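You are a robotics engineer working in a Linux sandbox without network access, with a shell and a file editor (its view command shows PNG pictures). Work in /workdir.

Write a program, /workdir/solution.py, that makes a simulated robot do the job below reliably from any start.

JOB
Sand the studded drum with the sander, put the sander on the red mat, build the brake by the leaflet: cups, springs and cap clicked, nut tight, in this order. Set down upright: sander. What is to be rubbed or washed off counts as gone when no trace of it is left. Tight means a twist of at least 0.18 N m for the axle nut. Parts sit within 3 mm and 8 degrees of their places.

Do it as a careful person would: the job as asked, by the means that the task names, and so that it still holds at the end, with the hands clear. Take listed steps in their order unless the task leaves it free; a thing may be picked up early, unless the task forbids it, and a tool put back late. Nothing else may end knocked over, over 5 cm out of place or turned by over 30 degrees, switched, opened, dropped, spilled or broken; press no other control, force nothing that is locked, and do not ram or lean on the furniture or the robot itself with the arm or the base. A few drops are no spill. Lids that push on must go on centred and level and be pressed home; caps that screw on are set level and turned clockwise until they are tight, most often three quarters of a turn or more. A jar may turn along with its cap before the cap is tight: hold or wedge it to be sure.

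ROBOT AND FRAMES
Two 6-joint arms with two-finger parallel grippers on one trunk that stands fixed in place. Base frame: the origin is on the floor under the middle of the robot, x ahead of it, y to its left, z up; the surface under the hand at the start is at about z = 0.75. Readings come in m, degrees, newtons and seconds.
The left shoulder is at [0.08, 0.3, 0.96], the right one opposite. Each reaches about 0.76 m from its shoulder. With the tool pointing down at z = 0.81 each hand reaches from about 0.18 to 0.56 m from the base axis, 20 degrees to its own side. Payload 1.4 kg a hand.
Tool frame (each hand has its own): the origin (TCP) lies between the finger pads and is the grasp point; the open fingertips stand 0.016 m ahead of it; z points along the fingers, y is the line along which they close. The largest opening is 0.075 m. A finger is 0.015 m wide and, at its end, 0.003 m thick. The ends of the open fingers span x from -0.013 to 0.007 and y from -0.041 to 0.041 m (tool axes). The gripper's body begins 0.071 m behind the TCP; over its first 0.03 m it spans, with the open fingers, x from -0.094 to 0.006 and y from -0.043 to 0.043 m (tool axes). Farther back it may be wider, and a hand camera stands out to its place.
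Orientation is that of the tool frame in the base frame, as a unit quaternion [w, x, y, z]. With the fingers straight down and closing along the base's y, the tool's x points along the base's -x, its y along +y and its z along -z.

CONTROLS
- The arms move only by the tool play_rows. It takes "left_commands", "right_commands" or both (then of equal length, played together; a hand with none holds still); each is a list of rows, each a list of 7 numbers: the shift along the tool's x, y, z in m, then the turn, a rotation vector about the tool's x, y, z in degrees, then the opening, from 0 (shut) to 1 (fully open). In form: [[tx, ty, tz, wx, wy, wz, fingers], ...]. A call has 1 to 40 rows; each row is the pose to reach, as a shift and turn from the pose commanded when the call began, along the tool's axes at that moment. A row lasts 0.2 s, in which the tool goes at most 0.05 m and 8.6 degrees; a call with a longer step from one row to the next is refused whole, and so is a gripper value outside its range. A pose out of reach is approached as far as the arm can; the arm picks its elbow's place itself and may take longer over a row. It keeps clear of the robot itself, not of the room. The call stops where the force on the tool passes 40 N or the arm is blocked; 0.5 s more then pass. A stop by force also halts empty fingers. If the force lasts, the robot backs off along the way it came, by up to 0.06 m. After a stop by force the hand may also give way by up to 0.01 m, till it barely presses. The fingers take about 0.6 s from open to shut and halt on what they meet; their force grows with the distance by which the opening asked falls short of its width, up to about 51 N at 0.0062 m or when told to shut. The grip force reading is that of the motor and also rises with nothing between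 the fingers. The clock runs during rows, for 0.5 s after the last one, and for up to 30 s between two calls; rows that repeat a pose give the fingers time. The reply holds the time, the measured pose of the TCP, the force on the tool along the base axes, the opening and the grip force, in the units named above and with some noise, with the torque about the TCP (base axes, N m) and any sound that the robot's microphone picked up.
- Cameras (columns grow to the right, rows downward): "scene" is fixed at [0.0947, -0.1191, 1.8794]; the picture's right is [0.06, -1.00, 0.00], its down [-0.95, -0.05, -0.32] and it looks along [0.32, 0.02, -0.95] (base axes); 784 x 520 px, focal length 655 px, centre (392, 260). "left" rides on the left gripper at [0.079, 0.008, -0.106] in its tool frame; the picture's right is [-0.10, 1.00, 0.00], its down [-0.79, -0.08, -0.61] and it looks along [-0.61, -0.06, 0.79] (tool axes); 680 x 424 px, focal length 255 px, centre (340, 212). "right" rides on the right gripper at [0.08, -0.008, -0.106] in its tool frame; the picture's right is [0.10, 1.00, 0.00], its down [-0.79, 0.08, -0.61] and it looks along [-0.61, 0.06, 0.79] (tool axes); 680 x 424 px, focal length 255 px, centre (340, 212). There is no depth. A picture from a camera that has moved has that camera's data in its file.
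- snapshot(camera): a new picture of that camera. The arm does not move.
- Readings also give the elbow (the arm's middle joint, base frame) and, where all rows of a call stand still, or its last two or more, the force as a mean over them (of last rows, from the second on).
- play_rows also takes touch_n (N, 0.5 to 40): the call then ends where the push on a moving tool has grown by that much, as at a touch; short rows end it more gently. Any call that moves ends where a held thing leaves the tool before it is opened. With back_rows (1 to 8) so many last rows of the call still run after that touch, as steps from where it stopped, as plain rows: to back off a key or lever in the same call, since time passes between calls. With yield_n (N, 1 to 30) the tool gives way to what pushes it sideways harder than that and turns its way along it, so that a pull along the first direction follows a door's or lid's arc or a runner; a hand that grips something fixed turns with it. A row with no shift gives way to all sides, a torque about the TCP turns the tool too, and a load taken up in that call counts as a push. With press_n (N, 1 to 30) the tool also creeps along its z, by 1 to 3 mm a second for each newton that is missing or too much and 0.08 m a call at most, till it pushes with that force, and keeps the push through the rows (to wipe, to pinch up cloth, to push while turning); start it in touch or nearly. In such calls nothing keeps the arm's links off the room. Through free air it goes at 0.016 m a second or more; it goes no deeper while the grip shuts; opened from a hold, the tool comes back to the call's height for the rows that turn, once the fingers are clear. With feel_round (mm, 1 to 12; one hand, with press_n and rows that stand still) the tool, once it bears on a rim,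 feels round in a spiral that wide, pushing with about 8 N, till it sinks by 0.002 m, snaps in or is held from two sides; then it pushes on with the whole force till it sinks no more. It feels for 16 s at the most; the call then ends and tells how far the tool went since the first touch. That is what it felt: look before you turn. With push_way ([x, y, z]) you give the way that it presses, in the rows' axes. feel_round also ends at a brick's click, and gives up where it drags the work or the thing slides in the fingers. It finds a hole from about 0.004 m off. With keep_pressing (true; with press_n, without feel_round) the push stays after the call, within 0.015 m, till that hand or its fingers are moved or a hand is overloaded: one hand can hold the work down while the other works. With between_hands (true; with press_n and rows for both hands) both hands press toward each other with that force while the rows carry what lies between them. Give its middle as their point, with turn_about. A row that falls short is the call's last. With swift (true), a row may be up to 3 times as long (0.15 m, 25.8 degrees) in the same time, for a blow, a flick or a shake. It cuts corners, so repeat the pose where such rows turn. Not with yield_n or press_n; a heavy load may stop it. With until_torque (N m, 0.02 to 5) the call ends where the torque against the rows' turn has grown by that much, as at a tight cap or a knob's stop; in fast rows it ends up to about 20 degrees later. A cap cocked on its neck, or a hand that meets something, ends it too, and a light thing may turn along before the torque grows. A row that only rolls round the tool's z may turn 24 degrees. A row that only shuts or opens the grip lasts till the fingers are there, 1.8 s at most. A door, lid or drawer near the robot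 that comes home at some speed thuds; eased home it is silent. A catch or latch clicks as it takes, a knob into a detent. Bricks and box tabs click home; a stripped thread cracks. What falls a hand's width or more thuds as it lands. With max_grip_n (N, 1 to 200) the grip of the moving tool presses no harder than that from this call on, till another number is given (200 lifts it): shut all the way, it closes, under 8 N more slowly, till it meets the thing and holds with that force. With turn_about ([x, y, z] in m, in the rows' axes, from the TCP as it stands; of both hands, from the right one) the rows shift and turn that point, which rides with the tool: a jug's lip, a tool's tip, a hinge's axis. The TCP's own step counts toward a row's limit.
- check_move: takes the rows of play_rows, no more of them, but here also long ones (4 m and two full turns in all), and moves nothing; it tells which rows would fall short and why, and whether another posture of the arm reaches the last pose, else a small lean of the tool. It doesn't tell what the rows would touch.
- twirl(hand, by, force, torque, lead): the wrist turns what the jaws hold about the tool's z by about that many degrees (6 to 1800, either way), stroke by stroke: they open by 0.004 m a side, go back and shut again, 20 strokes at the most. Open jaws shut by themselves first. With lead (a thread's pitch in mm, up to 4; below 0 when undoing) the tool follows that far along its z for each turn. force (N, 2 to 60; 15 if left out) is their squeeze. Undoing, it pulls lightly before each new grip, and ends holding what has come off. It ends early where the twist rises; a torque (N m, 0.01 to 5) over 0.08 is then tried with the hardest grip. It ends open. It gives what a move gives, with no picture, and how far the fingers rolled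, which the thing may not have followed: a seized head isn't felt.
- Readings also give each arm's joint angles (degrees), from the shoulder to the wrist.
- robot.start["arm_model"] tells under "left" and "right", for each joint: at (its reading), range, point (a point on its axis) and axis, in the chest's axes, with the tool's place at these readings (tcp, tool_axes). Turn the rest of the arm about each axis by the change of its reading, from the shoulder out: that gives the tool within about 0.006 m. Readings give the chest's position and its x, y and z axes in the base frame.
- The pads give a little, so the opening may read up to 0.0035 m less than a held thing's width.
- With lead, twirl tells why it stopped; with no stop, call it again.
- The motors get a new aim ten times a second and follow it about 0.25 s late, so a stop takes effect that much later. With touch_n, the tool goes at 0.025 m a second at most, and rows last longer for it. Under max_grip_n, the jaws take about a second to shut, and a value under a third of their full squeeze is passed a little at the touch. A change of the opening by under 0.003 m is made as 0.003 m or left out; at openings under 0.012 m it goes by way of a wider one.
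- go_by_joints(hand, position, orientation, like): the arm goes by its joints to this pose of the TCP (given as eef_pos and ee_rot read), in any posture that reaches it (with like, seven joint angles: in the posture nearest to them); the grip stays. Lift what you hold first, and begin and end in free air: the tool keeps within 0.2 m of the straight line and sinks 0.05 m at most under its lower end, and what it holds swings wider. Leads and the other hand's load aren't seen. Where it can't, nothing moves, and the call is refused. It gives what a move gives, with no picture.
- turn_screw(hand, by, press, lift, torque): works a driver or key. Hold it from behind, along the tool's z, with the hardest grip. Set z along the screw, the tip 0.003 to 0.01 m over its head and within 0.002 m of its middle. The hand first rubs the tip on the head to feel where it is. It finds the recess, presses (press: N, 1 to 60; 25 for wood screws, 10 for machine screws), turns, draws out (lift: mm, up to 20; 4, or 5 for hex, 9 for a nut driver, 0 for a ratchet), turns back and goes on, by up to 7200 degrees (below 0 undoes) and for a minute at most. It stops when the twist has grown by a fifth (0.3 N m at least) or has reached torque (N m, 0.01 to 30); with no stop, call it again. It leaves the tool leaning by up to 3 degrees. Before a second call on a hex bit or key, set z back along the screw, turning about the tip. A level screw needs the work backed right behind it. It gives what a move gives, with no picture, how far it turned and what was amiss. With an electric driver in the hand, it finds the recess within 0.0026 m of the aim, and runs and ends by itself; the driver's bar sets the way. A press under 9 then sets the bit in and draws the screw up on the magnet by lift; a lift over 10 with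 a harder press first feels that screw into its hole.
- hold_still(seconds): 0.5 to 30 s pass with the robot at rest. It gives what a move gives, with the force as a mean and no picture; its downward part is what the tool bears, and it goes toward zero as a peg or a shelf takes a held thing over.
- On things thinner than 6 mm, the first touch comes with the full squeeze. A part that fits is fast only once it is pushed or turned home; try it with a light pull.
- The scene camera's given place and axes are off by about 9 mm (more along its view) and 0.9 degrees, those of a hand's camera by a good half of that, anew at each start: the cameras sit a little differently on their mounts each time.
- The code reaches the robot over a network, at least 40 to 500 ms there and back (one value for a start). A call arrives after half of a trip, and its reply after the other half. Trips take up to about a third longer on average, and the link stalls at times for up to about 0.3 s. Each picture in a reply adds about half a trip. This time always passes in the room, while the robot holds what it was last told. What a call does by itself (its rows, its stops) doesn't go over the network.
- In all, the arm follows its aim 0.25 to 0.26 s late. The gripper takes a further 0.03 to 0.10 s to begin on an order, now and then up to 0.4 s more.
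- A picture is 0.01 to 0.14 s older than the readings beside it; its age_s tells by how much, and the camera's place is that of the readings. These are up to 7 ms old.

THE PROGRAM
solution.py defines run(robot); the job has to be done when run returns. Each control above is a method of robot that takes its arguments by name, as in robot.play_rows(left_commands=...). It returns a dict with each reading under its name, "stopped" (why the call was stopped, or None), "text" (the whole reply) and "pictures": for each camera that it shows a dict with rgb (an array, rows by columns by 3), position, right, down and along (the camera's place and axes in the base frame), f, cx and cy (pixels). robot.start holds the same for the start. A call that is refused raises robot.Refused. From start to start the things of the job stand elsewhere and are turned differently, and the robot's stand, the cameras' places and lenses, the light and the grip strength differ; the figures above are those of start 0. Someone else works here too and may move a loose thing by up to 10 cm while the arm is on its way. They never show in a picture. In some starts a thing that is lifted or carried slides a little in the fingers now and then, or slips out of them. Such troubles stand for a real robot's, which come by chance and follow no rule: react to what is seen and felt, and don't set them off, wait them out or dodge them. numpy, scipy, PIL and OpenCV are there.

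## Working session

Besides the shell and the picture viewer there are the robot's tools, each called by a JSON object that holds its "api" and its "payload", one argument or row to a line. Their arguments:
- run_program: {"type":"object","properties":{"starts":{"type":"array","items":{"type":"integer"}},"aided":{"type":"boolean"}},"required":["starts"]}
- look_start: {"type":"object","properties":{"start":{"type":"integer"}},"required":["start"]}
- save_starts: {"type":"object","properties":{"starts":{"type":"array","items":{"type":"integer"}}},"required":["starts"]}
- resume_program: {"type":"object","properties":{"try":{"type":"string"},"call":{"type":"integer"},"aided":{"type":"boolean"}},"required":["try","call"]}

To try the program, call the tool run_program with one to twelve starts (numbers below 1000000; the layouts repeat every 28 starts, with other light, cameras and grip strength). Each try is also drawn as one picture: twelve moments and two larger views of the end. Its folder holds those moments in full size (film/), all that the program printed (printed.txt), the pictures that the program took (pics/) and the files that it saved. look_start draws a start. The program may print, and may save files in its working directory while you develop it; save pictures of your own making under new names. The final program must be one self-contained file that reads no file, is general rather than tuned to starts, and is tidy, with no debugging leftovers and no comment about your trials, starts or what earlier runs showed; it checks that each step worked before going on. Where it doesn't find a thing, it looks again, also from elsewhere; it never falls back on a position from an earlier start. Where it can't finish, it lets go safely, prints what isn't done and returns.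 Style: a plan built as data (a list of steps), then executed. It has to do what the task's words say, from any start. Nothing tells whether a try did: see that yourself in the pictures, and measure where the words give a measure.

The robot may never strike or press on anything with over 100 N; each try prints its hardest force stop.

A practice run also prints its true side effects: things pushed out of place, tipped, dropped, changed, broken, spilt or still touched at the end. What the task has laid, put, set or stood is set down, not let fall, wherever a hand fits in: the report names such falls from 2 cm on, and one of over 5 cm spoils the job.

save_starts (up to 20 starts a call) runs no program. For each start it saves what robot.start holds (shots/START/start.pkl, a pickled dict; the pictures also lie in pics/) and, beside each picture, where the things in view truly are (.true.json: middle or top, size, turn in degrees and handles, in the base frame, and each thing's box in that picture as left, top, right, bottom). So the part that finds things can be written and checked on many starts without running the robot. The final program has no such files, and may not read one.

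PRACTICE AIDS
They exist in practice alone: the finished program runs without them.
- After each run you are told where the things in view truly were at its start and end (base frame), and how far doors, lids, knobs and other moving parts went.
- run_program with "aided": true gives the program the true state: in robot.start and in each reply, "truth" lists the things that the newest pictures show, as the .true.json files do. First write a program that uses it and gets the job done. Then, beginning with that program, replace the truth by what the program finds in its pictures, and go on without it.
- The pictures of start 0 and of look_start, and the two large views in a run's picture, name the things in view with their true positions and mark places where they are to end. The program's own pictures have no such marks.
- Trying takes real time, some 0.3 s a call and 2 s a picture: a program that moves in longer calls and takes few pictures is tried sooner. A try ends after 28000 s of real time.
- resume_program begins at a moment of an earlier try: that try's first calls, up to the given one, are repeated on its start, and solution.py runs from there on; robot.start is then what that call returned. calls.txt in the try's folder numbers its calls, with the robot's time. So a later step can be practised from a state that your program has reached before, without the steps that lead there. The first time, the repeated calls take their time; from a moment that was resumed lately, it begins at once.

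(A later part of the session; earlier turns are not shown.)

```bash
cd /workdir && wc -l src/*.py tmp/*.py && cat src/a_base.py src/b_shape.py src/c_fit.py
```

```text
   118 src/a_base.py
   139 src/b_shape.py
   145 src/c_fit.py
    71 src/d_kin.py
    41 src/dev0.py
    25 src/dev1.py
   132 src/e_belief.py
    65 src/f_parts.py
   220 src/g_hand.py
   155 src/h_room.py
   101 src/i_kinds.py
    79 src/j_cell.py
   127 src/k_route.py
   221 src/l_moves.py
     7 tmp/a.py
    52 tmp/ba.py
    44 tmp/calfit.py
     4 tmp/ed.py
    21 tmp/feas.py
    15 tmp/feas2.py
    23 tmp/fing.py
    20 tmp/fitp.py
    91 tmp/harness.py
     4 tmp/j4.py
    43 tmp/joint.py
    13 tmp/joint2.py
    22 tmp/joint3.py
    16 tmp/lay.py
    52 tmp/models.py
    13 tmp/mont.py
    18 tmp/off.py
   126 tmp/old_k_moves.py
    19 tmp/ov.py
    86 tmp/parts.py
    11 tmp/pl_inl.py
    10 tmp/plate.py
    10 tmp/rect.py
    13 tmp/redo.py
    38 tmp/rep.py
    32 tmp/run1.py
    26 tmp/run2.py
    22 tmp/run3.py
    32 tmp/run4.py
    63 tmp/run5.py
    12 tmp/run6.py
    11 tmp/run7.py
    19 tmp/run8.py
     8 tmp/run9.py
    60 tmp/tools.py
  2695 total
import functools
import itertools
from dataclasses import dataclass, replace

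import cv2
import numpy as np
from scipy import ndimage
from scipy.optimize import least_squares, linear_sum_assignment
from scipy.spatial import Delaunay, cKDTree
from scipy.spatial.transform import Rotation

# ---------------------------------------------------------------------------------------------
# Poses. Lengths are in mm, angles in degrees; z = 0 is the bench top.
# ---------------------------------------------------------------------------------------------

BENCH = np.array([0.0, 0.0, 750.0])
UP = np.array([0.0, 0.0, 1.0])


def unit(v):
    v = np.asarray(v, float)
    return v / np.maximum(np.linalg.norm(v, axis=-1, keepdims=True), 1e-12)


def shift(x=0.0, y=0.0, z=0.0):
    pose = np.eye(4)
    pose[:3, 3] = x, y, z
    return pose


def turn(rotvec):
    pose = np.eye(4)
    pose[:3, :3] = Rotation.from_rotvec(rotvec, degrees=True).as_matrix()
    return pose


def _axis_turn(i, j, angle):
    angle = np.radians(angle)
    pose = np.zeros(angle.shape + (4, 4)) + np.eye(4)
    pose[..., i, i] = pose[..., j, j] = np.cos(angle)
    pose[..., j, i] = np.sin(angle)
    pose[..., i, j] = -pose[..., j, i]
    return pose


def rx(angle):
    return _axis_turn(1, 2, angle)


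def ry(angle):
    return _axis_turn(2, 0, angle)


def rz(angle):
    return _axis_turn(0, 1, angle)


def inv(pose):
    out = np.eye(4)
    out[:3, :3] = pose[:3, :3].T
    out[:3, 3] = -pose[:3, :3].T @ pose[:3, 3]
    return out


def apply(pose, points):
    """Points moved by a pose, or one list of points by each of many poses."""
    place = pose[:3, 3] if pose.ndim == 2 else pose[..., None, :3, 3]
    return np.asarray(points, float) @ np.swapaxes(pose[..., :3, :3], -1, -2) + place


def step_pose(step):
    """The pose made of a shift (first three numbers) and a rotation vector (last three)."""
    pose = turn(step[3:])
    pose[:3, 3] = step[:3]
    return pose


def pose_step(pose):
    return np.r_[pose[:3, 3], Rotation.from_matrix(pose[:3, :3]).as_rotvec(degrees=True)]


def adjoint(pose):
    """Maps a small step of a frame, in its own axes, to the same motion in the outer axes."""
    out = np.zeros((6, 6))
    out[:3, :3] = out[3:, 3:] = pose[:3, :3]
    out[:3, 3:] = np.radians(np.cross(pose[:3, 3], pose[:3, :3].T).T)
    return out


def angle_of(x, y):
    return np.degrees(np.arctan2(y, x))


def heading(v):
    return float(angle_of(v[0], v[1]))


def wrap(angle, period=360.0):
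    return (angle + period / 2) % period - period / 2


def lean(pose):
    """The angle between a pose's z and the vertical."""
    return float(np.degrees(np.arccos(np.clip(pose[2, 2], -1, 1))))


def arc(radius, first, last, count, centre=(0.0, 0.0)):
    angles = np.radians(np.linspace(first, last, count))
    return np.c_[np.cos(angles), np.sin(angles)] * radius + centre


def ring(radius, count=16, centre=(0.0, 0.0)):
    return arc(radius, 0, 360, count + 1, centre)[:-1]


def box(x0, x1, y0, y1):
    return np.array([[x0, y0], [x1, y0], [x1, y1], [x0, y1]], float)


# ---------------------------------------------------------------------------------------------
# Shapes: triangles that hide things, and sampled edges that can be matched to a picture.
# ---------------------------------------------------------------------------------------------


GREY = (-0.8, -0.4, 1.2)
BLACK = (-0.8, -0.4, 0.8)
OLIVE = (-1.8, 2.1, -0.2)
GOLD = (-0.8, 1.8, -1.0)
BRASS = (-0.7, 1.4, -0.3)
STEEL = (-1.0, 0.3, 1.0)
RED = (0.7, -0.9, 0.1)
YELLOW = (0.2, 0.7, -0.9)
RUST = (0.8, 0.0, -1.0)
CREAM = (0.1, 0.4, 0.0)
PALE = (0.3, 0.3, -0.1)


@dataclass
class Shape:
    faces: np.ndarray     # triangles
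    points: np.ndarray    # samples on the edges
    tangents: np.ndarray
    normals: np.ndarray   # of the two faces that meet at each sample
    marks: np.ndarray     # matched 0: never, 1: as an outline, 2: also as a crease, 3: as the edge of a bright top
    cues: np.ndarray      # the mix of red, green and blue that is higher inside the outline

    def __add__(self, other):
        return Shape(*(np.concatenate(pair) for pair in zip(vars(self).values(), vars(other).values())))

    def placed(self, pose):
        spin = pose[:3, :3].T
        return Shape(apply(pose, self.faces), apply(pose, self.points), self.tangents @ spin,
                     self.normals @ spin, self.marks, self.cues)

    def edges(self, eye):
        """Which samples are on an edge that shows from the eye, if nothing hides them."""
        facing = np.einsum("nkj,nj->nk", self.normals, eye - self.points) > 0
        return np.flatnonzero(np.where(self.marks >= 2, facing.any(1), facing[:, 0] != facing[:, 1]))


def build_shape(faces, edges, cue, spacing):
    """edges: rows of (start, end, normal, normal, mark)."""
    points, tangents, normals, marks = [], [], [], []
    for start, end, first, second, mark in edges:
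        if mark:
            count = max(1, round(np.linalg.norm(end - start) / spacing))
            points += list(start + np.outer((np.arange(count) + 0.5) / count, end - start))
            tangents += [end - start] * count
            normals += [[first, second]] * count
            marks += [mark] * count
    return Shape(np.reshape(faces, (-1, 3, 3)), np.reshape(points, (-1, 3)), unit(np.reshape(tangents, (-1, 3))),
                 np.reshape(normals, (-1, 2, 3)), np.array(marks), np.tile(cue, (len(marks), 1)))


def lathe(profile, cue, count=48, spacing=2.0):
    """A turned body. profile: (radius, height, mark) with the material on the left of the way."""
    plan = np.array([p[:2] for p in profile], float)
    marks = [p[2] for p in profile]
    along = unit(np.diff(plan, axis=0))
    outward = np.c_[along[:, 1], -along[:, 0]]

    def spun(rows, angles):
        return np.stack(np.broadcast_arrays(np.outer(rows[:, 0], np.cos(angles)),
                                            np.outer(rows[:, 0], np.sin(angles)), rows[:, 1:]), -1)

    angles = np.linspace(0, 2 * np.pi, count + 1)
    grid = spun(plan, angles)
    normal = spun(outward, angles + np.pi / count)
    edges = []
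    for i, j in itertools.product(range(len(plan)), range(count)):
        if plan[i, 0] > 0:
            edges.append((grid[i, j], grid[i, j + 1], normal[max(i - 1, 0), j],
                          normal[min(i, len(along) - 1), j], marks[i]))
        if i < len(along) and along[i, 1] > 0.3 and abs(plan[i + 1, 1] - plan[i, 1]) > 1.5:
            edges.append((grid[i, j], grid[i + 1, j], normal[i, j - 1 if j else count - 1], normal[i, j], 1))
    coarse = grid[:, ::count // (12 if plan[:, 0].max() < 15 else 24)]
    a, b, c, d = coarse[:-1, :-1], coarse[:-1, 1:], coarse[1:, 1:], coarse[1:, :-1]
    return build_shape(np.stack([np.stack([a, b, c], -2), np.stack([a, c, d], -2)]), edges, cue, spacing)


def prism(outline, low, high, cue, holes=(), marks=(2, 2), spacing=2.0):
    """An upright prism over a counter-clockwise outline; marks: of its lower and upper edges."""
    outline = np.asarray(outline, float)
    faces, edges = [], []
    for loop in [outline] + [np.asarray(hole, float)[::-1] for hole in holes]:
        below, above = (np.c_[loop, np.full(len(loop), z)] for z in (low, high))
        sides = np.cross(unit(np.roll(below, -1, 0) - below), UP)
        for j in range(len(loop)):
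            k = (j + 1) % len(loop)
            sharp = sides[j] @ sides[j - 1] < 0.7
            edges += [(below[j], below[k], sides[j], -UP, marks[0]), (above[j], above[k], sides[j], UP, marks[1]),
                      (below[j], above[j], sides[j], sides[j - 1], (2 if sharp else 1) * (high - low > 4))]
            faces += [[below[j], below[k], above[k]], [below[j], above[k], above[j]]]
    for corners in outline[Delaunay(outline).simplices]:
        if cv2.pointPolygonTest(outline.astype(np.float32), tuple(corners.mean(0)), False) > 0:
            faces += [np.c_[corners, np.full(3, high)], np.c_[corners[::-1], np.full(3, low)]]
    return build_shape(faces, edges, cue, spacing)


def loft(sections, cue, marks=(1, 1, 1, 1), ends=(1, 1), spacing=2.0):
    """A body through counter-clockwise sections, lowest first; marks: of the edges along it."""
    grid = np.asarray(sections, float)
    a, b, c, d = grid[:-1], np.roll(grid[:-1], -1, 1), np.roll(grid[1:], -1, 1), grid[1:]
    normal = unit(np.cross(c - a, d - b))
    caps = [unit(np.cross(end[1] - end[0], end[2] - end[1])) for end in (grid[0, ::-1], grid[-1])]
    faces = list(np.stack([np.stack([a, b, c], -2), np.stack([a, c, d], -2)]).reshape(-1, 3, 3))
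    edges = []
    for j in range(grid.shape[1]):
        edges += [(a[i, j], d[i, j], normal[i, j], normal[i, j - 1], marks[j]) for i in range(len(a))]
        edges += [(a[0, j], b[0, j], normal[0, j], caps[0], ends[0]),
                  (d[-1, j], c[-1, j], normal[-1, j], caps[1], ends[1])]
        if j >= 2:
            faces += [grid[0, [0, j, j - 1]], grid[-1, [0, j - 1, j]]]
    return build_shape(faces, edges, cue, spacing)



def rod(start, end, radius, cue):
    way = np.subtract(end, start)
    length = np.linalg.norm(way)
    pose = shift(*start) @ rz(heading(way)) @ ry(np.degrees(np.arccos(way[2] / length)))
    return lathe([(0, 0, 0), (radius, 0, 0), (radius, length, 0), (0, length, 0)], cue, 24, 1.5).placed(pose)


def pin(radius, low, high, bevel, cue):
    return lathe([(0, low, 0), (radius, low, 1), (radius, high - bevel, 1), (radius - bevel, high, 1), (0, high, 0)],
                 cue, 24, 1.2)


def unmatched(shape):
    """The shape as something that only hides and stands in the way."""
    return Shape(shape.faces, *(values[:0] for values in list(vars(shape).values())[1:]))


def joined(*shapes):
    return functools.reduce(Shape.__add__, shapes)


# ---------------------------------------------------------------------------------------------
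# Pictures, and the matching of shapes to the edges in them.
# ---------------------------------------------------------------------------------------------

NO_FACES = np.zeros((0, 3, 3))
COARSE = (5, 3, 2, 1.3, 0.9, 0.7)
FINE = (2, 1.3, 0.9, 0.7)


class Picture:
    """A picture with its lens; `told` is the camera's pose as the robot gives it."""

    def __init__(self, data):
        self.rgb = np.ascontiguousarray(data["rgb"])
        self.smooth = cv2.GaussianBlur(self.rgb.astype(np.float32), (0, 0), 0.6)
        self.focal, self.centre = data["f"], np.array([data["cx"] - 0.5, data["cy"] - 0.5])
        self.size = np.array(self.rgb.shape[1::-1])
        self.told = np.eye(4)
        self.told[:3, :3] = Rotation.from_matrix(np.c_[data["right"], data["down"], data["along"]]).as_matrix()
        self.told[:3, 3] = np.array(data["position"]) * 1000 - BENCH
        self.blind = np.zeros(self.rgb.shape[:2], np.uint8)

    def project(self, points):
        """Pixels of points that are given in the camera's frame."""
        return points[..., :2] / np.maximum(points[..., 2:], 1.0) * self.focal + self.centre

    def rays(self, pixels):
        flat = (np.asarray(pixels, float) - self.centre) / self.focal
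        return np.concatenate([flat, np.ones_like(flat[..., :1])], -1)

    def open_at(self, pixels, margin=3):
        inside = (pixels > margin).all(-1) & (pixels < self.size - 1 - margin).all(-1)
        column, row = np.moveaxis(np.clip(np.round(pixels), 0, self.size - 1).astype(int), -1, 0)
        return inside & (self.blind[row, column] == 0)

    def shows(self, points):
        return (points[..., 2] > 20) & self.open_at(self.project(points))

    def sample(self, pixels, image=None):
        grid = np.asarray(pixels, np.float32)
        return cv2.remap(self.smooth if image is None else image, grid[..., 0], grid[..., 1],
                         cv2.INTER_LINEAR, borderMode=cv2.BORDER_REPLICATE)


def hidden(points, faces, slack=2.0):
    """Which points lie behind one of the triangles; all in the camera's frame."""
    out = np.zeros(len(points), bool)
    if not len(points):
        return out
    spots = points[:, :2] / np.maximum(points[:, 2:], 1)
    corners = (faces[..., :2] / np.maximum(faces[..., 2:], 1)).transpose(1, 0, 2)
    faces = faces[((np.minimum.reduce(corners) < spots.max(0)) & (np.maximum.reduce(corners) > spots.min(0))).all(1)]
    normal = np.cross(faces[:, 1] - faces[:, 0], faces[:, 2] - faces[:, 0])
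    offset = np.einsum("ij,ij->i", normal, faces[:, 0])
    front = offset < -1e-6
    faces, normal, offset = faces[front], normal[front], offset[front]
    rays = unit(points).astype(np.float32)
    walls = unit(np.cross(faces, np.roll(faces, -1, 1))).astype(np.float32)
    i, j = np.nonzero((rays @ walls[:, 0].T <= 1e-7) & (rays @ walls[:, 1].T <= 1e-7) & (rays @ walls[:, 2].T <= 1e-7))
    depth = offset[j] / np.minimum(np.einsum("ij,ij->i", rays[i], normal[j]), -1e-9)
    out[i[depth < np.linalg.norm(points[i], axis=1) - slack]] = True
    return out


class Outline:
    """The edge samples of a shape that a picture shows. pose: the shape in the camera's frame."""

    def __init__(self, picture, shape, pose, others=NO_FACES):
        index = shape.edges(inv(pose)[:3, 3])
        index = index[picture.shows(apply(pose, shape.points[index]))]
        index = index[~hidden(apply(pose, shape.points[index]), apply(pose, shape.faces), 2.5)]
        points = apply(pose, shape.points[index])
        pixels = picture.project(points)
        along = picture.project(points + 0.1 * shape.tangents[index] @ pose[:3, :3].T) - pixels
        keep = np.linalg.norm(along, axis=1) * points[:, 2] > 0.02 * picture.focal
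        along = unit(along)
        across = along[:, ::-1] * [1, -1]
        beside = picture.rays(pixels + np.multiply.outer([-1.5, 1.5], across)) * points[:, 2:]
        keep &= ~hidden(beside.reshape(-1, 3), others).reshape(2, -1).any(0)
        self.picture, self.index = picture, index[keep]
        self.points, self.pixels = shape.points[self.index], pixels[keep]
        self.along, self.across = along[keep], across[keep]
        rays, normals = picture.rays(self.pixels), shape.normals[self.index]
        bright = shape.marks[self.index] == 3
        self.crease = (np.einsum("nkj,nj->nk", normals, rays @ pose[:3, :3]) < 0).all(1) & ~bright
        away = normals.sum(1) * np.where(bright[:, None], [1, 1, 0], 1) @ pose[:3, :3].T
        plane = np.cross(rays, np.c_[self.along, np.zeros(len(rays))])
        outward = np.sign(np.einsum("ij,ij->i", plane, away) * np.einsum("ij,ij->i", plane[:, :2], self.across))
        cues = shape.cues[self.index]
        self.cues = np.where(bright[:, None], PALE + cues / 2, cues) * outward[:, None]
        self.swell = outward * ~self.crease

    def contrast(self, change):
        """How much each change of colour across a sample looks like that sample's edge."""
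        signed = np.maximum(np.einsum("nsc,nc->ns", change, self.cues), 0)
        plain = np.abs(change.mean(2))
        tint = np.linalg.norm(change - change.mean(2, keepdims=True), axis=2)
        return np.where(self.crease[:, None], 0.35 * plain + 0.7 * tint, signed + 0.1 * plain)

    def search(self, reach):
        """Finds the picture's edges within reach across each sample."""
        steps = np.arange(-reach - 1.0, reach + 1.01, 0.5)
        self.offsets = self.strengths = np.zeros((0, 1))
        if len(self.index):
            line = self.pixels[:, None] + steps[:, None] * self.across[:, None]
            profile = sum(self.picture.sample(line + k * self.along[:, None]) for k in (-1.2, 0, 1.2)) / 3
            slope = self.contrast((profile[:, :-2] - profile[:, 2:]) * 120 / (profile.mean((1, 2), keepdims=True) + 20))
            before, peak, after = slope[:, :-2], slope[:, 1:-1], slope[:, 2:]
            crest = (peak > before) & (peak >= after) & (peak > 2)
            self.offsets = steps[2:-2] + 0.25 * (before - after) / np.minimum(before - 2 * peak + after, -1e-6) * crest
            self.strengths = crest * peak / (peak + 8) * 2 * peak / (slope.max(1, keepdims=True) + peak + 1e-6)
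        return self

    def gaps(self, pose, points=None):
        moved = self.picture.project(apply(pose, self.points if points is None else points))
        return np.einsum("ij,ij->i", moved - self.pixels, self.across)

    def targets(self, gaps, spread):
        """For each sample the offset that it is drawn to, and how much it counts."""
        belief = self.strengths * np.exp(-0.5 * ((self.offsets - gaps[:, None]) / spread) ** 2)
        total = belief.sum(1)
        return (belief * self.offsets).sum(1) / (total + 1e-12), total / (total + 0.15)

    def slopes(self, pose):
        """The change of each gap with a small step of the shape in its own frame, and with blur."""
        seen = apply(pose, self.points)
        pull = np.c_[self.across, -np.einsum("ij,ij->i", self.across, seen[:, :2]) / seen[:, 2]]
        pull = pull * self.picture.focal / seen[:, 2:] @ pose[:3, :3]
        return np.c_[pull, np.radians(np.cross(self.points, pull)), self.swell]

    def slide(self, reach, stride=2.0):
        """The shift in pixels at which the whole outline fits best, and how well."""
        if not len(self.index):
            return np.zeros(2), 0.0
        steps = np.arange(-reach, reach + 0.1, stride)
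        shifts = np.stack(np.meshgrid(steps, steps), -1).reshape(-1, 2)
        image = cv2.GaussianBlur(self.picture.smooth, (0, 0), stride * 0.5)
        at = self.pixels[:, None] + shifts
        inner, outer = (self.picture.sample(at + k * stride * self.across[:, None], image) for k in (-1, 1))
        slope = self.contrast((inner - outer) * 120 / ((inner + outer).mean(2, keepdims=True) / 2 + 20))
        scores = np.where(self.picture.open_at(at), slope / (slope + 15), 0.15).mean(0)
        return shifts[scores.argmax()], float(scores.max())
```

```bash
cd /workdir && cat src/d_kin.py src/e_belief.py
```

```text
# ---------------------------------------------------------------------------------------------
# The arms' kinematics. Joints: base, shoulder, elbow, wrist pitch, wrist swing, roll.
# ---------------------------------------------------------------------------------------------

SIDES = {"left": 1, "right": -1}
UPPER_ARM, FOREARM, FOREARM_BEND, WRIST = 264.0, 252.3, 13.78, 74.0
TCP_FROM_WRIST = np.array([44.0, 0.0, 166.4])
LINK_MASSES = {1: (1.2, (0, 0, 132)), 2: (0.8, (0, 0, 130)), 3: (0.4, (-20, 0, 50)), 4: (0.4, (0, 0, 20)),
               5: (0.7, (10, 0, 80))}


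def shoulder(side):
    return np.array([60.0, 300.0 * SIDES[side], 210.0])


def link_poses(side, joints):
    """The poses of the six links, each with its origin on its joint's axis, and of the tool."""
    s, joints = SIDES[side], np.moveaxis(joints, -1, 0)
    steps = (shift(*shoulder(side)) @ rz(-s * joints[0]), shift(20) @ ry(joints[1]),
             shift(z=UPPER_ARM) @ ry(joints[2] - FOREARM_BEND), shift(z=FOREARM) @ ry(joints[3] + FOREARM_BEND),
             shift(z=WRIST) @ rx(s * (90 - joints[4])), rz(-s * joints[5]), shift(*TCP_FROM_WRIST))
    return list(itertools.accumulate(steps, np.matmul))


def forward(side, joints):
    return link_poses(side, joints)[-1]


def inverse(side, pose):
    """The joint angles for one or many poses of the tool, elbow up; NaN where the arm is too short."""
    s = SIDES[side]
    x, y, z = np.moveaxis(pose[..., :3, 3] - pose[..., :3, :3] @ TCP_FROM_WRIST - shoulder(side), -1, 0)
    base = angle_of(x, y)
    local = rz(-base) @ pose
    pitch = angle_of(local[..., 2, 2], local[..., 0, 2]) % 360
    local = ry(-pitch) @ local
    swing = angle_of(local[..., 2, 2], -local[..., 1, 2])
    local = rx(-swing) @ local
    roll = angle_of(local[..., 0, 0], local[..., 1, 0])
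    out = np.hypot(x, y) - 20 - WRIST * np.sin(np.radians(pitch))
    up = z - WRIST * np.cos(np.radians(pitch))
    cosine = (out ** 2 + up ** 2 - UPPER_ARM ** 2 - FOREARM ** 2) / (2 * UPPER_ARM * FOREARM)
    bend = np.arccos(np.where(np.abs(cosine) <= 1, cosine, np.nan))
    upper = angle_of(up, out) - angle_of(UPPER_ARM + FOREARM * cosine, FOREARM * np.sin(bend))
    elbow = np.degrees(bend) + FOREARM_BEND
    return np.stack([-s * base, upper, elbow, pitch - upper - elbow, 90 - s * swing, -s * roll], -1)


def screws(side, links):
    """Columns: the motion, in the base's axes, for one degree of each joint."""
    s = SIDES[side]
    axes = np.array([link[:3, k] * sign for link, k, sign in zip(links, (2, 1, 1, 1, 0, 2), (-s, 1, 1, 1, -s, -s))])
    return np.c_[np.radians(np.cross([link[:3, 3] for link in links[:6]], axes)), axes].T


def joint_torques(side, joints, force, point, torque=(0.0, 0.0, 0.0)):
    """What a force (N) at a point of the tool and a torque (N m) come to at the joints."""
    moment = np.cross(point, force) / 1000 + torque
    return screws(side, link_poses(side, joints)).T @ np.r_[np.degrees(force) / 1000, moment]


def weight_torques(side, joints):
    links = link_poses(side, joints)
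    motions, torques = screws(side, links), np.zeros(6)
    for k, (mass, centre) in LINK_MASSES.items():
        force = -9.81 * mass * UP
        torques[:k + 1] += motions[:, :k + 1].T @ np.r_[np.degrees(force), np.cross(apply(links[k], centre), force)] / 1000
    return torques


# ---------------------------------------------------------------------------------------------
# Belief: one Gaussian over the arms' errors and the things' poses, sharpened by every picture.
# A frame is a function of the unknowns; it gives a pose and that pose's motion for each unknown.
# ---------------------------------------------------------------------------------------------


class Belief:
    def __init__(self):
        self.mean, self.cov, self.blocks = np.zeros(0), np.zeros((0, 0)), {}

    def reset(self, key, sigma, mean=0.0):
        """Forgets a block of unknowns, or makes a new one."""
        if key not in self.blocks:
            self.blocks[key] = slice(len(self.mean), len(self.mean) + len(sigma))
            self.mean, self.cov = np.pad(self.mean, (0, len(sigma))), np.pad(self.cov, (0, len(sigma)))
        self.fade(key, np.zeros(len(sigma)), sigma)
        self.mean[self.blocks[key]] = mean

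    def fade(self, key, kept, sigma):
        """Keeps a share of each unknown of a block and adds fresh doubt."""
        block = self.blocks[key]
        self.mean[block] *= kept
        self.cov[block] *= np.reshape(kept, (-1, 1))
        self.cov[:, block] *= kept
        self.cov[block, block] += np.diag(np.square(sigma))

    def stepped(self, x, key, outer, pose, pivot):
        """The frame at a pose within an outer one, moved by a block's step along and about a pivot's axes."""
        block, (parent, motion) = self.blocks[key], outer
        motion = motion.copy()
        motion[:, block] += adjoint(parent @ pivot @ shift(*x[block][:3]))
        return parent @ pivot @ step_pose(x[block]) @ inv(pivot) @ pose, motion

    def fit(self, picture, camera, sights, hiders=NO_FACES, spreads=COARSE, start=None):
        """The belief as it would be after laying the sights on the picture."""
        x = (self.mean if start is None else start).copy()
        size = 7 * len(sights)
        doubt = np.diag(np.concatenate([sight.doubt for sight in sights]) ** 2)
        extra = np.zeros(size)
        for spread in spreads:
            poses, chain = self.relative(x, camera, sights)
            faces = [apply(pose, sight.shape.faces) for sight, pose in zip(sights, poses)]
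            fixed = apply(inv(camera(self.mean)[0]), hiders)
            outlines = [Outline(picture, sight.shape, pose, np.concatenate([fixed] + faces[:k] + faces[k + 1:]))
                        .search(2 * spread + 1) for k, (sight, pose) in enumerate(zip(sights, poses))]
            prior = chain @ self.cov @ chain.T + doubt
            origin = chain @ (x - self.mean)
            all_slopes = [outline.slopes(pose) for outline, pose in zip(outlines, poses)]
            for _ in range(4):
                steps = chain @ (x - self.mean) + extra
                weight, pull, scores = np.zeros((size, size)), np.zeros(size), []
                for k, (outline, slopes) in enumerate(zip(outlines, all_slopes)):
                    block = slice(7 * k, 7 * k + 7)
                    gaps = slopes @ (steps - origin)[block]
                    targets, weights = outline.targets(gaps, spread)
                    scores.append(weights.sum() / max(len(gaps), 1))
                    weights = weights / (1 + spread) ** 2 * 2
                    weight[block, block] = slopes.T @ (slopes * weights[:, None])
                    pull[block] = slopes.T @ (weights * (targets - gaps))
                gain = np.linalg.inv(np.eye(size) + weight @ prior)
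                drive = gain @ (pull + weight @ steps)
                x, extra = self.mean + self.cov @ chain.T @ drive, doubt @ drive
        linked = self.cov @ chain.T
        cov = self.cov - linked @ gain @ weight @ linked.T
        return Fit(x, (cov + cov.T) / 2, scores, [len(outline.index) for outline in outlines],
                   float(np.sqrt(drive @ prior @ drive)))

    @staticmethod
    def relative(x, camera, sights):
        eye, eye_motion = camera(x)
        poses, chain = [], np.zeros((len(sights), 7, len(x)))
        for k, sight in enumerate(sights):
            pose, motion = sight.frame(x)
            poses.append(inv(eye) @ pose)
            chain[k, :6] = adjoint(inv(pose)) @ (motion - eye_motion)
        return poses, chain.reshape(-1, len(x))

    def accept(self, fit):
        self.mean, self.cov = fit.mean, fit.cov


@dataclass
class Fit:
    mean: np.ndarray
    cov: np.ndarray
    scores: list      # for each sight, the share of its edge samples that met an edge
    counts: list      # for each sight, the number of its edge samples in view
    surprise: float   # how far the unknowns moved, in standard deviations


@dataclass
class Sight:
    """A shape that rides on a frame."""
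    shape: Shape
    frame: object

    @property
    def doubt(self):
        """The error of the model itself, as a step and as a swell of the outline in pixels."""
        reach = np.ptp(self.shape.points, axis=0).max() / 2
        return np.r_[[0.12] * 3, [np.degrees(0.12 / reach)] * 3, 0.25]


class Thing:
    """A thing of some kind; it stands on the bench or rides on a holder (a hand or another thing)."""

    def __init__(self, belief, kind, pose, sigma):
        self.belief, self.kind = belief, kind
        self.put(pose, sigma)

    def put(self, pose, sigma, holder=None, pivot=None):
        """Starts afresh from a pose within the holder, with doubts along and about a pivot's axes."""
        self.base, self.holder = pose, holder
        self.pivot = shift(*apply(pose, self.kind.middle)) if pivot is None else pivot
        self.belief.reset(self, sigma)

    def loosen(self, sigma):
        self.belief.fade(self, np.ones(6), sigma)

    def frame(self, x):
        outer = self.holder.frame(x) if self.holder else (np.eye(4), np.zeros((6, len(x))))
        return self.belief.stepped(x, self, outer, self.base, self.pivot)

    @property
    def pose(self):
        return self.frame(self.belief.mean)[0]

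    @property
    def sight(self):
        return Sight(self.kind.shape, self.frame)
```

```bash
cd /workdir && cat src/f_parts.py src/g_hand.py
```

```text
# ---------------------------------------------------------------------------------------------
# The things of the job. The plate's x points from the anchor pins to the cylinder's pocket.
# ---------------------------------------------------------------------------------------------

DECK, COLLAR_TOP, SHOULDER_TOP, SPINDLE_TOP = 45.3, 70.5, 137.9, 156.4
ANCHOR, HOLD_DOWN, SPRING_HOLE, POCKET = (-55.2, 16.1), (0.1, 56.45), (37.0, 43.3), 56.0
ANCHOR_TOP, HOLD_DOWN_TOP, SHOE_WEB, DRUM_FOOT = 66.4, 68.7, 59.3, 41.5

PLATE_SHAPE = joined(
    lathe([(0, 36.3, 0), (100.45, 36.3, 1), (100.45, 45.3, 1), (97.55, 45.3, 3), (97.55, 38.2, 0), (71.8, 38.2, 0),
           (71.8, DECK, 0), (0, DECK, 0)], OLIVE, 96, 3),
    lathe([(0, DECK, 0), (14, DECK, 1), (14, COLLAR_TOP, 1), (9.93, COLLAR_TOP, 0), (9.93, SHOULDER_TOP - 1, 1),
           (8.93, SHOULDER_TOP, 1), (6.6, SHOULDER_TOP, 0), (6.6, SPINDLE_TOP - 1.5, 1), (5.1, SPINDLE_TOP, 1),
           (0, SPINDLE_TOP, 0)], GREY),
    *(pin(4.92, DECK, ANCHOR_TOP, 2, GREY).placed(shift(ANCHOR[0], s * ANCHOR[1])) for s in (1, -1)),
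    *(pin(2.24, DECK, HOLD_DOWN_TOP, 1, GREY).placed(shift(HOLD_DOWN[0], s * HOLD_DOWN[1])) for s in (1, -1)),
    unmatched(prism(box(-75, 75, -75, 75), 0, 11, RED)))

CYLINDER_BOOT = lathe([(0, 13.1, 0), (9.45, 13.1, 0), (9.45, 16.55, 1), (6.95, 18.95, 1), (0, 18.95, 0)], BLACK)
CYLINDER_SHAPE = joined(
    joined(lathe([(0, -13.1, 0), (9.8, -13.1, 2), (10.85, -12.1, 1), (10.85, 12.1, 1), (9.8, 13.1, 2), (0, 13.1, 0)], STEEL),
           CYLINDER_BOOT, CYLINDER_BOOT.placed(rx(180))).placed(shift(z=16) @ ry(90)),
    prism(box(-11.75, 11.75, -9.6, 9.6), 0, 10.1, STEEL, marks=(1, 2)))

# The right shoe about the plate's axis, with z = 0 in the middle of its web; the left one is the same turned over.
SHOE_SHAPE = joined(
    prism(np.r_[arc(66, 207.3, 333.7, 24), [(64.1, -20.3), (48.5, -20.3)], arc(45.3, 324.5, 215, 16),
                arc(10.4, 23.4, 203.9, 5, (-55, -15.7))], -1.4, 1.4, BLACK, [ring(5.37, 20, (-55, -15.7))], (1, 1), 1.5),
    prism(np.r_[arc(68.5, 207.3, 333.7, 24), arc(66, 333.7, 207.3, 24)], -14, 14, BLACK, marks=(1, 1)),
    prism(np.r_[arc(71.9, 211.8, 329.5, 24), arc(68.5, 329.5, 211.8, 24)], -13.5, 13.5, CREAM, marks=(1, 3))
).placed(shift(-0.07, -0.88) @ rz(-0.49))

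CUP_SHAPE = lathe([(2.75, 0, 0), (8.5, 0, 0), (8.5, 1.8, 1), (6.3, 1.8, 0), (6.3, 10.2, 0), (8.5, 10.2, 0), (8.5, 12, 3),
                   (2.75, 12, 3), (2.75, 0, 0)], BRASS, 48, 1.5)

# The spring about its coil's middle, hooks down.
SPRING_HOOK = rod((24, 0, 0.2), (42.6, 0, -5.05), 1.3, RED) + rod((42.6, 0, -5.05), (43.3, 0, -13), 1.3, RED)
SPRING_SHAPE = joined(lathe([(0, -24, 0), (5.1, -24, 1), (5.1, 24, 1), (0, 24, 0)], RED).placed(ry(90)),
                      SPRING_HOOK, SPRING_HOOK.placed(rz(180)))

BEARING_SHAPE = lathe([(10.1, 0, 0), (21, 0, 0), (21, 12, 3), (18.45, 12, 3), (18.45, 11.4, 0), (13.15, 11.4, 0),
                       (13.15, 12, 3), (10.1, 12, 3), (10.1, 0, 0)], STEEL)
SPACER_SHAPE = lathe([(10.3, 0, 0), (13.35, 0, 1), (13.35, 44, 2), (10.3, 44, 3), (10.3, 0, 0)], BLACK)
WASHER_SHAPE = lathe([(7.4, 0, 0), (16, 0, 0), (16, 3, 3), (7.4, 3, 3), (7.4, 0, 0)], STEEL)
NUT_SHAPE = prism(ring(12.6, 6), 0, 12, BRASS, [ring(7.2, 24)], (1, 3), 1.5)
CAP_SHAPE = lathe([(0, 0, 0), (29.5, 0, 0), (29.5, 7.3, 3), (24.85, 7.3, 0), (24.85, 25.4, 3), (20.5, 30, 1), (0, 30, 0)], STEEL)

CONE = np.array([(74.85, 45.1), (48.5, 66.8)])
DRUM_SHAPE = joined(
    unmatched(lathe([(0, 0, 0), (94, 0, 0), (94, 14, 0), (89, 36, 0), (*CONE[0], 0), (0, CONE[0, 1], 0)], STEEL)),
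    lathe([(CONE[0, 0] + 0.5, CONE[0, 1], 0), (*CONE[0], 2), (*CONE[1], 2), (CONE[1, 0] - 0.5, CONE[1, 1], 0)], RUST, 96, 3),
    lathe([(*CONE[1], 0), (47.5, 66, 0), (27.8, 66, 0), (27.8, 95, 1), (26.8, 96, 2), (21.15, 96, 2), (21.15, 85.1, 0),
           (14.7, 85.1, 2), (14.7, 40, 0), (0, 40, 0)], STEEL),
    *(pin(4.6, 66, 87.4, 0.3, GOLD).placed(rz(angle) @ shift(38.05)) for angle in (45, 135, 225, 315)))

SANDER_SHAPE = (prism(box(-30, 30, -16, 16), 0, 15.1, BLACK, marks=(1, 1))
                + prism(box(-28.5, 28.5, -14, 14), 15.1, 36, YELLOW, marks=(2, 1)))
MAT_SHAPE = prism(box(-48, 48, -36, 36), 0, 5, RED, marks=(1, 1), spacing=3)


RACK_SHAPE = joined(prism(box(-45, 45, -16, 16), 0, 10.7, CREAM),
                    *(prism(box(x - 2, x + 2, -16, 16), 10.7, 14, CREAM, marks=(0, 2)) for x in (-38, -22, 22, 38)))
STAND_SHAPE = prism(box(-22, 22, -20, 20), 0, 3, CREAM) + prism(box(-22, 22, -10, 10), 3, 12, CREAM, marks=(0, 2))


# ---------------------------------------------------------------------------------------------
# A hand: where it truly is, and how its soft, sticky joints are brought to a pose.
# ---------------------------------------------------------------------------------------------

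FULL_OPENING = 75.0
JOINT_RANGE = np.array([[-140, -80, 24, -84, 8, -114], [165, 112, 170, 84, 172, 114]])
USUAL_TORQUES = np.array([0, 9, 5, 0.7, 0, 0])
PLAY = 0.18
ERROR_SIGMA = np.array([[1.0, 0.8, 0.8, 1.5, 1.8, 2.2],       # of the joints' zeros
                        [0.0, 0.03, 0.04, 0.15, 0.15, 0.2],   # of their bend under 1 N m
                        [0.04, 0.03, 0.02, 0.02, 0.04, 0.04]])  # of their backlash
ERROR_MEAN = np.array([[0.0] * 6, [0.0, 0.045, 0.03, 0.6, 0.7, 0.3], [0.16, 0.04, 0.0, 0.0, 0.07, 0.06]])
WOBBLE = np.array([0.05, 0.04, 0.05, 0.12, 0.12, 0.12])

# z; x of the edge on the camera's side and of the far edge; y of the inner and the outer face
FINGER_SECTIONS = [(-49, 6.3, -67.1, 3.1, 23.4), (-39, 6.3, -56.2, 2.6, 19.3), (-27, 6.3, -44.4, 2.0, 14.3),
                   (-15, 6.3, -33.5, 1.5, 9.0), (-3, 6.2, -23.1, 0.95, 6.0), (7, 6.2, -14.6, 0.5, 4.5),
                   (14, 6.2, -8.6, 0.2, 3.2), (16, 5.5, -6.2, 0.3, 2.9), (17, 4.2, -4.1, 0.6, 2.3)]
FINGERS = {s: loft([[(x, s * y, z) for x, y in [(far, inner), (near, inner), (near, outer), (far, outer)][::s]]
                    for z, near, far, inner, outer in FINGER_SECTIONS], BLACK, ends=(0, 1)) for s in (1, -1)}
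PALM = (prism(box(-95, 8, -66, 66), -84, -49, BLACK) + prism(box(-85, -10, -34, 34), -250, -84, BLACK)).faces


def read_pose(reply, side):
    pose = shift(*np.array(reply[f"{side}_eef_pos"]) * 1000 - BENCH)
    pose[:3, :3] = Rotation.from_quat(np.roll(reply[f"{side}_ee_rot"], -1)).as_matrix()
    return pose


class Gripper:
    """Where a hand, its fingers and its camera truly are, given the readings."""

    def __init__(self, belief, side, start):
        self.belief, self.side = belief, side
        self.mount = inv(read_pose(start, side)) @ Picture(start["pictures"][side]).told
        self.joints = np.delete(start[f"{side}_joint angles"], 2)
        self.slack = np.zeros(6)
        belief.reset((side, "errors"), ERROR_SIGMA.ravel(), ERROR_MEAN.ravel())
        belief.reset((side, "wobble"), WOBBLE)
        belief.reset((side, "foot"), [4.0, 3.0, 2.0, 0.3, 0.5, 0.0])
        belief.reset((side, "mount"), [4.5, 3.5, 4.5, 0.3, 0.3, 0.3])
        belief.reset((side, "jaws"), [0.2])
        self.opening = FULL_OPENING
        self.weight, self.bears = 0.0, np.zeros(3)   # of the load, and where on the tool it hangs
        self.push = np.zeros(3)                      # the force that the tool is to put on what it touches
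        self.read(start)

    def read(self, reply, way=()):
        """Takes in a reply; way: joint angles that the arm has passed since the last one."""
        joints = inverse(self.side, read_pose(reply, self.side))
        told = np.delete(reply[f"{self.side}_joint angles"], 2)
        if not np.abs(joints - told).max() < 0.5:
            joints = told
        steps = np.diff([self.joints, *way, joints], axis=0)
        for step in steps:
            self.slack = np.clip(self.slack + step / PLAY, -1, 1)
        kept = np.exp(-np.abs(steps).sum(0) / 12)
        self.belief.fade((self.side, "wobble"), kept, WOBBLE * np.sqrt(1 - kept ** 2))
        opening = reply[f"{self.side}_opening"] * 1000
        if opening != self.opening:
            self.belief.reset((self.side, "jaws"), [0.1 if opening > FULL_OPENING - 0.5 else 0.4 if opening else 3.0])
        self.joints, self.opening = joints, opening
        self.force = np.array(reply[f"{self.side}_ft_force"])
        self.torque = np.array(reply[f"{self.side}_wrist_torque"])
        self.terms = self.error_terms(joints, self.slack)

    def burden(self, joints):
        """The torques on the joints from the load and from the push."""
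        point = apply(forward(self.side, joints), self.bears)
        return joint_torques(self.side, joints, -self.weight * UP - self.push, point)

    def error_terms(self, joints, slack):
        torques = weight_torques(self.side, joints) + self.burden(joints) - USUAL_TORQUES
        return np.hstack([np.eye(6), np.diag(torques), -np.diag(slack)])

    def error(self, x):
        blocks = self.belief.blocks
        return self.terms @ x[blocks[self.side, "errors"]] + x[blocks[self.side, "wobble"]]

    def frame(self, x):
        links = link_poses(self.side, self.joints + self.error(x))
        motion, turns = np.zeros((6, len(x))), screws(self.side, links)
        motion[:, self.belief.blocks[self.side, "errors"]] = turns @ self.terms
        motion[:, self.belief.blocks[self.side, "wobble"]] = turns
        motion[:, self.belief.blocks[self.side, "foot"]] = adjoint(shift(*shoulder(self.side)))
        return self.foot(x) @ links[-1], motion

    def foot(self, x):
        place = shift(*shoulder(self.side))
        return place @ step_pose(x[self.belief.blocks[self.side, "foot"]]) @ inv(place)

    def camera(self, x):
        return self.belief.stepped(x, (self.side, "mount"), self.frame(x), self.mount, shift(*self.mount[:3, 3]))

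    def finger(self, sign, x):
        (pose, motion), block = self.frame(x), self.belief.blocks[self.side, "jaws"]
        motion[:3, block] = sign * pose[:3, 1:2] / 2
        return pose @ shift(y=sign * (self.opening + x[block][0]) / 2), motion

    @property
    def pose(self):
        return self.frame(self.belief.mean)[0]

    @property
    def eye(self):
        return self.camera(self.belief.mean)[0]

    @property
    def sights(self):
        return [Sight(shape, functools.partial(self.finger, sign)) for sign, shape in FINGERS.items()]


ROWS_PER_CALL, ROW_SHIFT, ROW_TURN = 40, 42.0, 7.5
FRICTION = np.array([0.35, 0.9, 0.6, 0.45, 0.45, 0.45])          # how far each joint trails its aim
STIFFNESS = np.array([1.4, 1.4, 1.4, 0.175, 0.175, 0.175])       # N m for each degree that it trails


class Failed(Exception):
    """A step did not work."""


def between(first, second, share):
    """The pose that is a share of the way from one pose to another."""
    return first @ step_pose(share * pose_step(inv(first) @ second))


def row_count(first, second, pace):
    step = pose_step(inv(first) @ second)
    return max(np.linalg.norm(step[:3]) / min(pace, ROW_SHIFT), np.linalg.norm(step[3:]) / ROW_TURN)


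class Hand(Gripper):
    def __init__(self, robot, belief, side):
        super().__init__(belief, side, robot.start)
        self.robot, self.aim, self.jaws, self.synced = robot, self.joints.copy(), FULL_OPENING, False
        self.ahead, self.bias = np.zeros(6), np.zeros(6)
        self.held, self.grasp, self.parked = None, None, False

    def joints_for(self, pose):
        """The readings at which the tool is truly at a pose."""
        joints = inverse(self.side, inv(self.foot(self.belief.mean)) @ pose)
        if np.isnan(joints).any():
            raise Failed(f"the {self.side} arm is too short")
        errors = self.belief.mean[self.belief.blocks[self.side, "errors"]]
        return joints - self.error(self.belief.mean) - (self.error_terms(joints, self.slack) - self.terms) @ errors

    def play(self, aims, jaws=None, **options):
        """Sends joint aims as rows, and tells why the robot stopped, if it did."""
        self.jaws = self.jaws if jaws is None else float(np.clip(jaws, 0, FULL_OPENING))
        rows, stride = [], 3.0 if options.get("swift") else 1.05
        for last, aim in zip([self.aim, *aims], aims):
            count = int(row_count(forward(self.side, last), forward(self.side, aim), ROW_SHIFT) / stride) + 1
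            rows += list(np.linspace(last, aim, count + 1)[1:])
        for first in range(0, len(rows), ROWS_PER_CALL):
            batch = np.clip(rows[first:first + ROWS_PER_CALL], JOINT_RANGE[0] - 4, JOINT_RANGE[1] + 3)
            origin = inv(forward(self.side, self.aim))
            commands = [[*pose_step(origin @ forward(self.side, aim)) / [1e3, 1e3, 1e3, 1, 1, 1], self.jaws / FULL_OPENING]
                        for aim in batch]
            reply = self.robot.play_rows(**{f"{self.side}_commands": np.array(commands).tolist()}, **options)
            way = list(itertools.accumulate(batch, lambda q, aim: np.clip(q, aim - FRICTION, aim + FRICTION),
                                            initial=self.joints))
            self.read(reply, way if not reply["stopped"] and np.abs(batch - self.aim).max() > 4 else ())
            self.aim, self.reply = batch[-1], reply
            trouble = reply["stopped"] or next((reply[key] for key in reply if "out of reach" in key), None)
            if trouble:
                self.aim, self.synced = self.joints.copy(), False
                return trouble
        return None

    def sync(self):
        """In free air: gives the robot an aim outright, as its own is unknown after a stop."""
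        if not self.synced:
            pose = forward(self.side, self.aim)
            quaternion = np.roll(Rotation.from_matrix(pose[:3, :3]).as_quat(), 1)
            self.read(self.robot.go_by_joints(hand=self.side, position=((pose[:3, 3] + BENCH) / 1000).tolist(),
                                              orientation=quaternion.tolist(), like=np.insert(self.aim, 2, 0).tolist()))
            self.synced = True

    def lead(self, way):
        """Aims that draw the joints along a way: each runs ahead by its friction and by its burden."""
        aims = []
        for last, joints in zip([self.joints, *way], way):
            self.ahead = np.clip(self.ahead + 6 * (joints - last), -FRICTION, FRICTION)
            aims.append(joints + self.ahead + self.bias - self.burden(joints) / STIFFNESS)
        return aims

    def follow(self, way, jaws=None, **options):
        return self.play(self.lead(way), jaws, **options)

    def line(self, goal, pace=ROW_SHIFT, start=None):
        """The joint readings along a straight line to a pose."""
        start = self.pose if start is None else start
        count = max(1, int(np.ceil(row_count(start, goal, pace))))
        return [self.joints_for(between(start, goal, k / count)) for k in range(1, count + 1)]

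    def go(self, goal, pace=ROW_SHIFT, jaws=None, **options):
        return self.follow(self.line(goal, pace), jaws, **options)

    def settle(self, goal, point=(0, 0, 0), tolerance=(1.0, 1.0), tries=6):
        """Brings a point of the tool to where a pose has it, within tolerances sideways and in height."""
        for attempt in range(tries + 1):
            miss = apply(goal, point) - apply(self.pose, point)
            off = np.hypot(*miss[:2]) / tolerance[0], abs(miss[2]) / tolerance[1]
            if max(off) < 1 or attempt == tries:
                return max(off)
            target = self.joints_for(goal)
            error = target - self.joints
            self.ahead = np.clip(np.where(error * self.ahead < 0, 0.4 * self.ahead, self.ahead) + 3 * error, -FRICTION, FRICTION)
            self.bias += np.where(np.abs(self.ahead) == FRICTION, 0.3 * error.clip(-1, 1), 0)
            self.play([target + self.ahead + self.bias - self.burden(target) / STIFFNESS])

    def snapshot(self):
        return Picture(self.robot.snapshot(camera=self.side)["pictures"][self.side])


def tool_pose(position, yaw, pitch, roll=0.0):
    """The fingers point down, then are raised by pitch towards the heading yaw."""
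    return shift(*position) @ rz(yaw) @ ry(180 - pitch) @ rz(roll)
```

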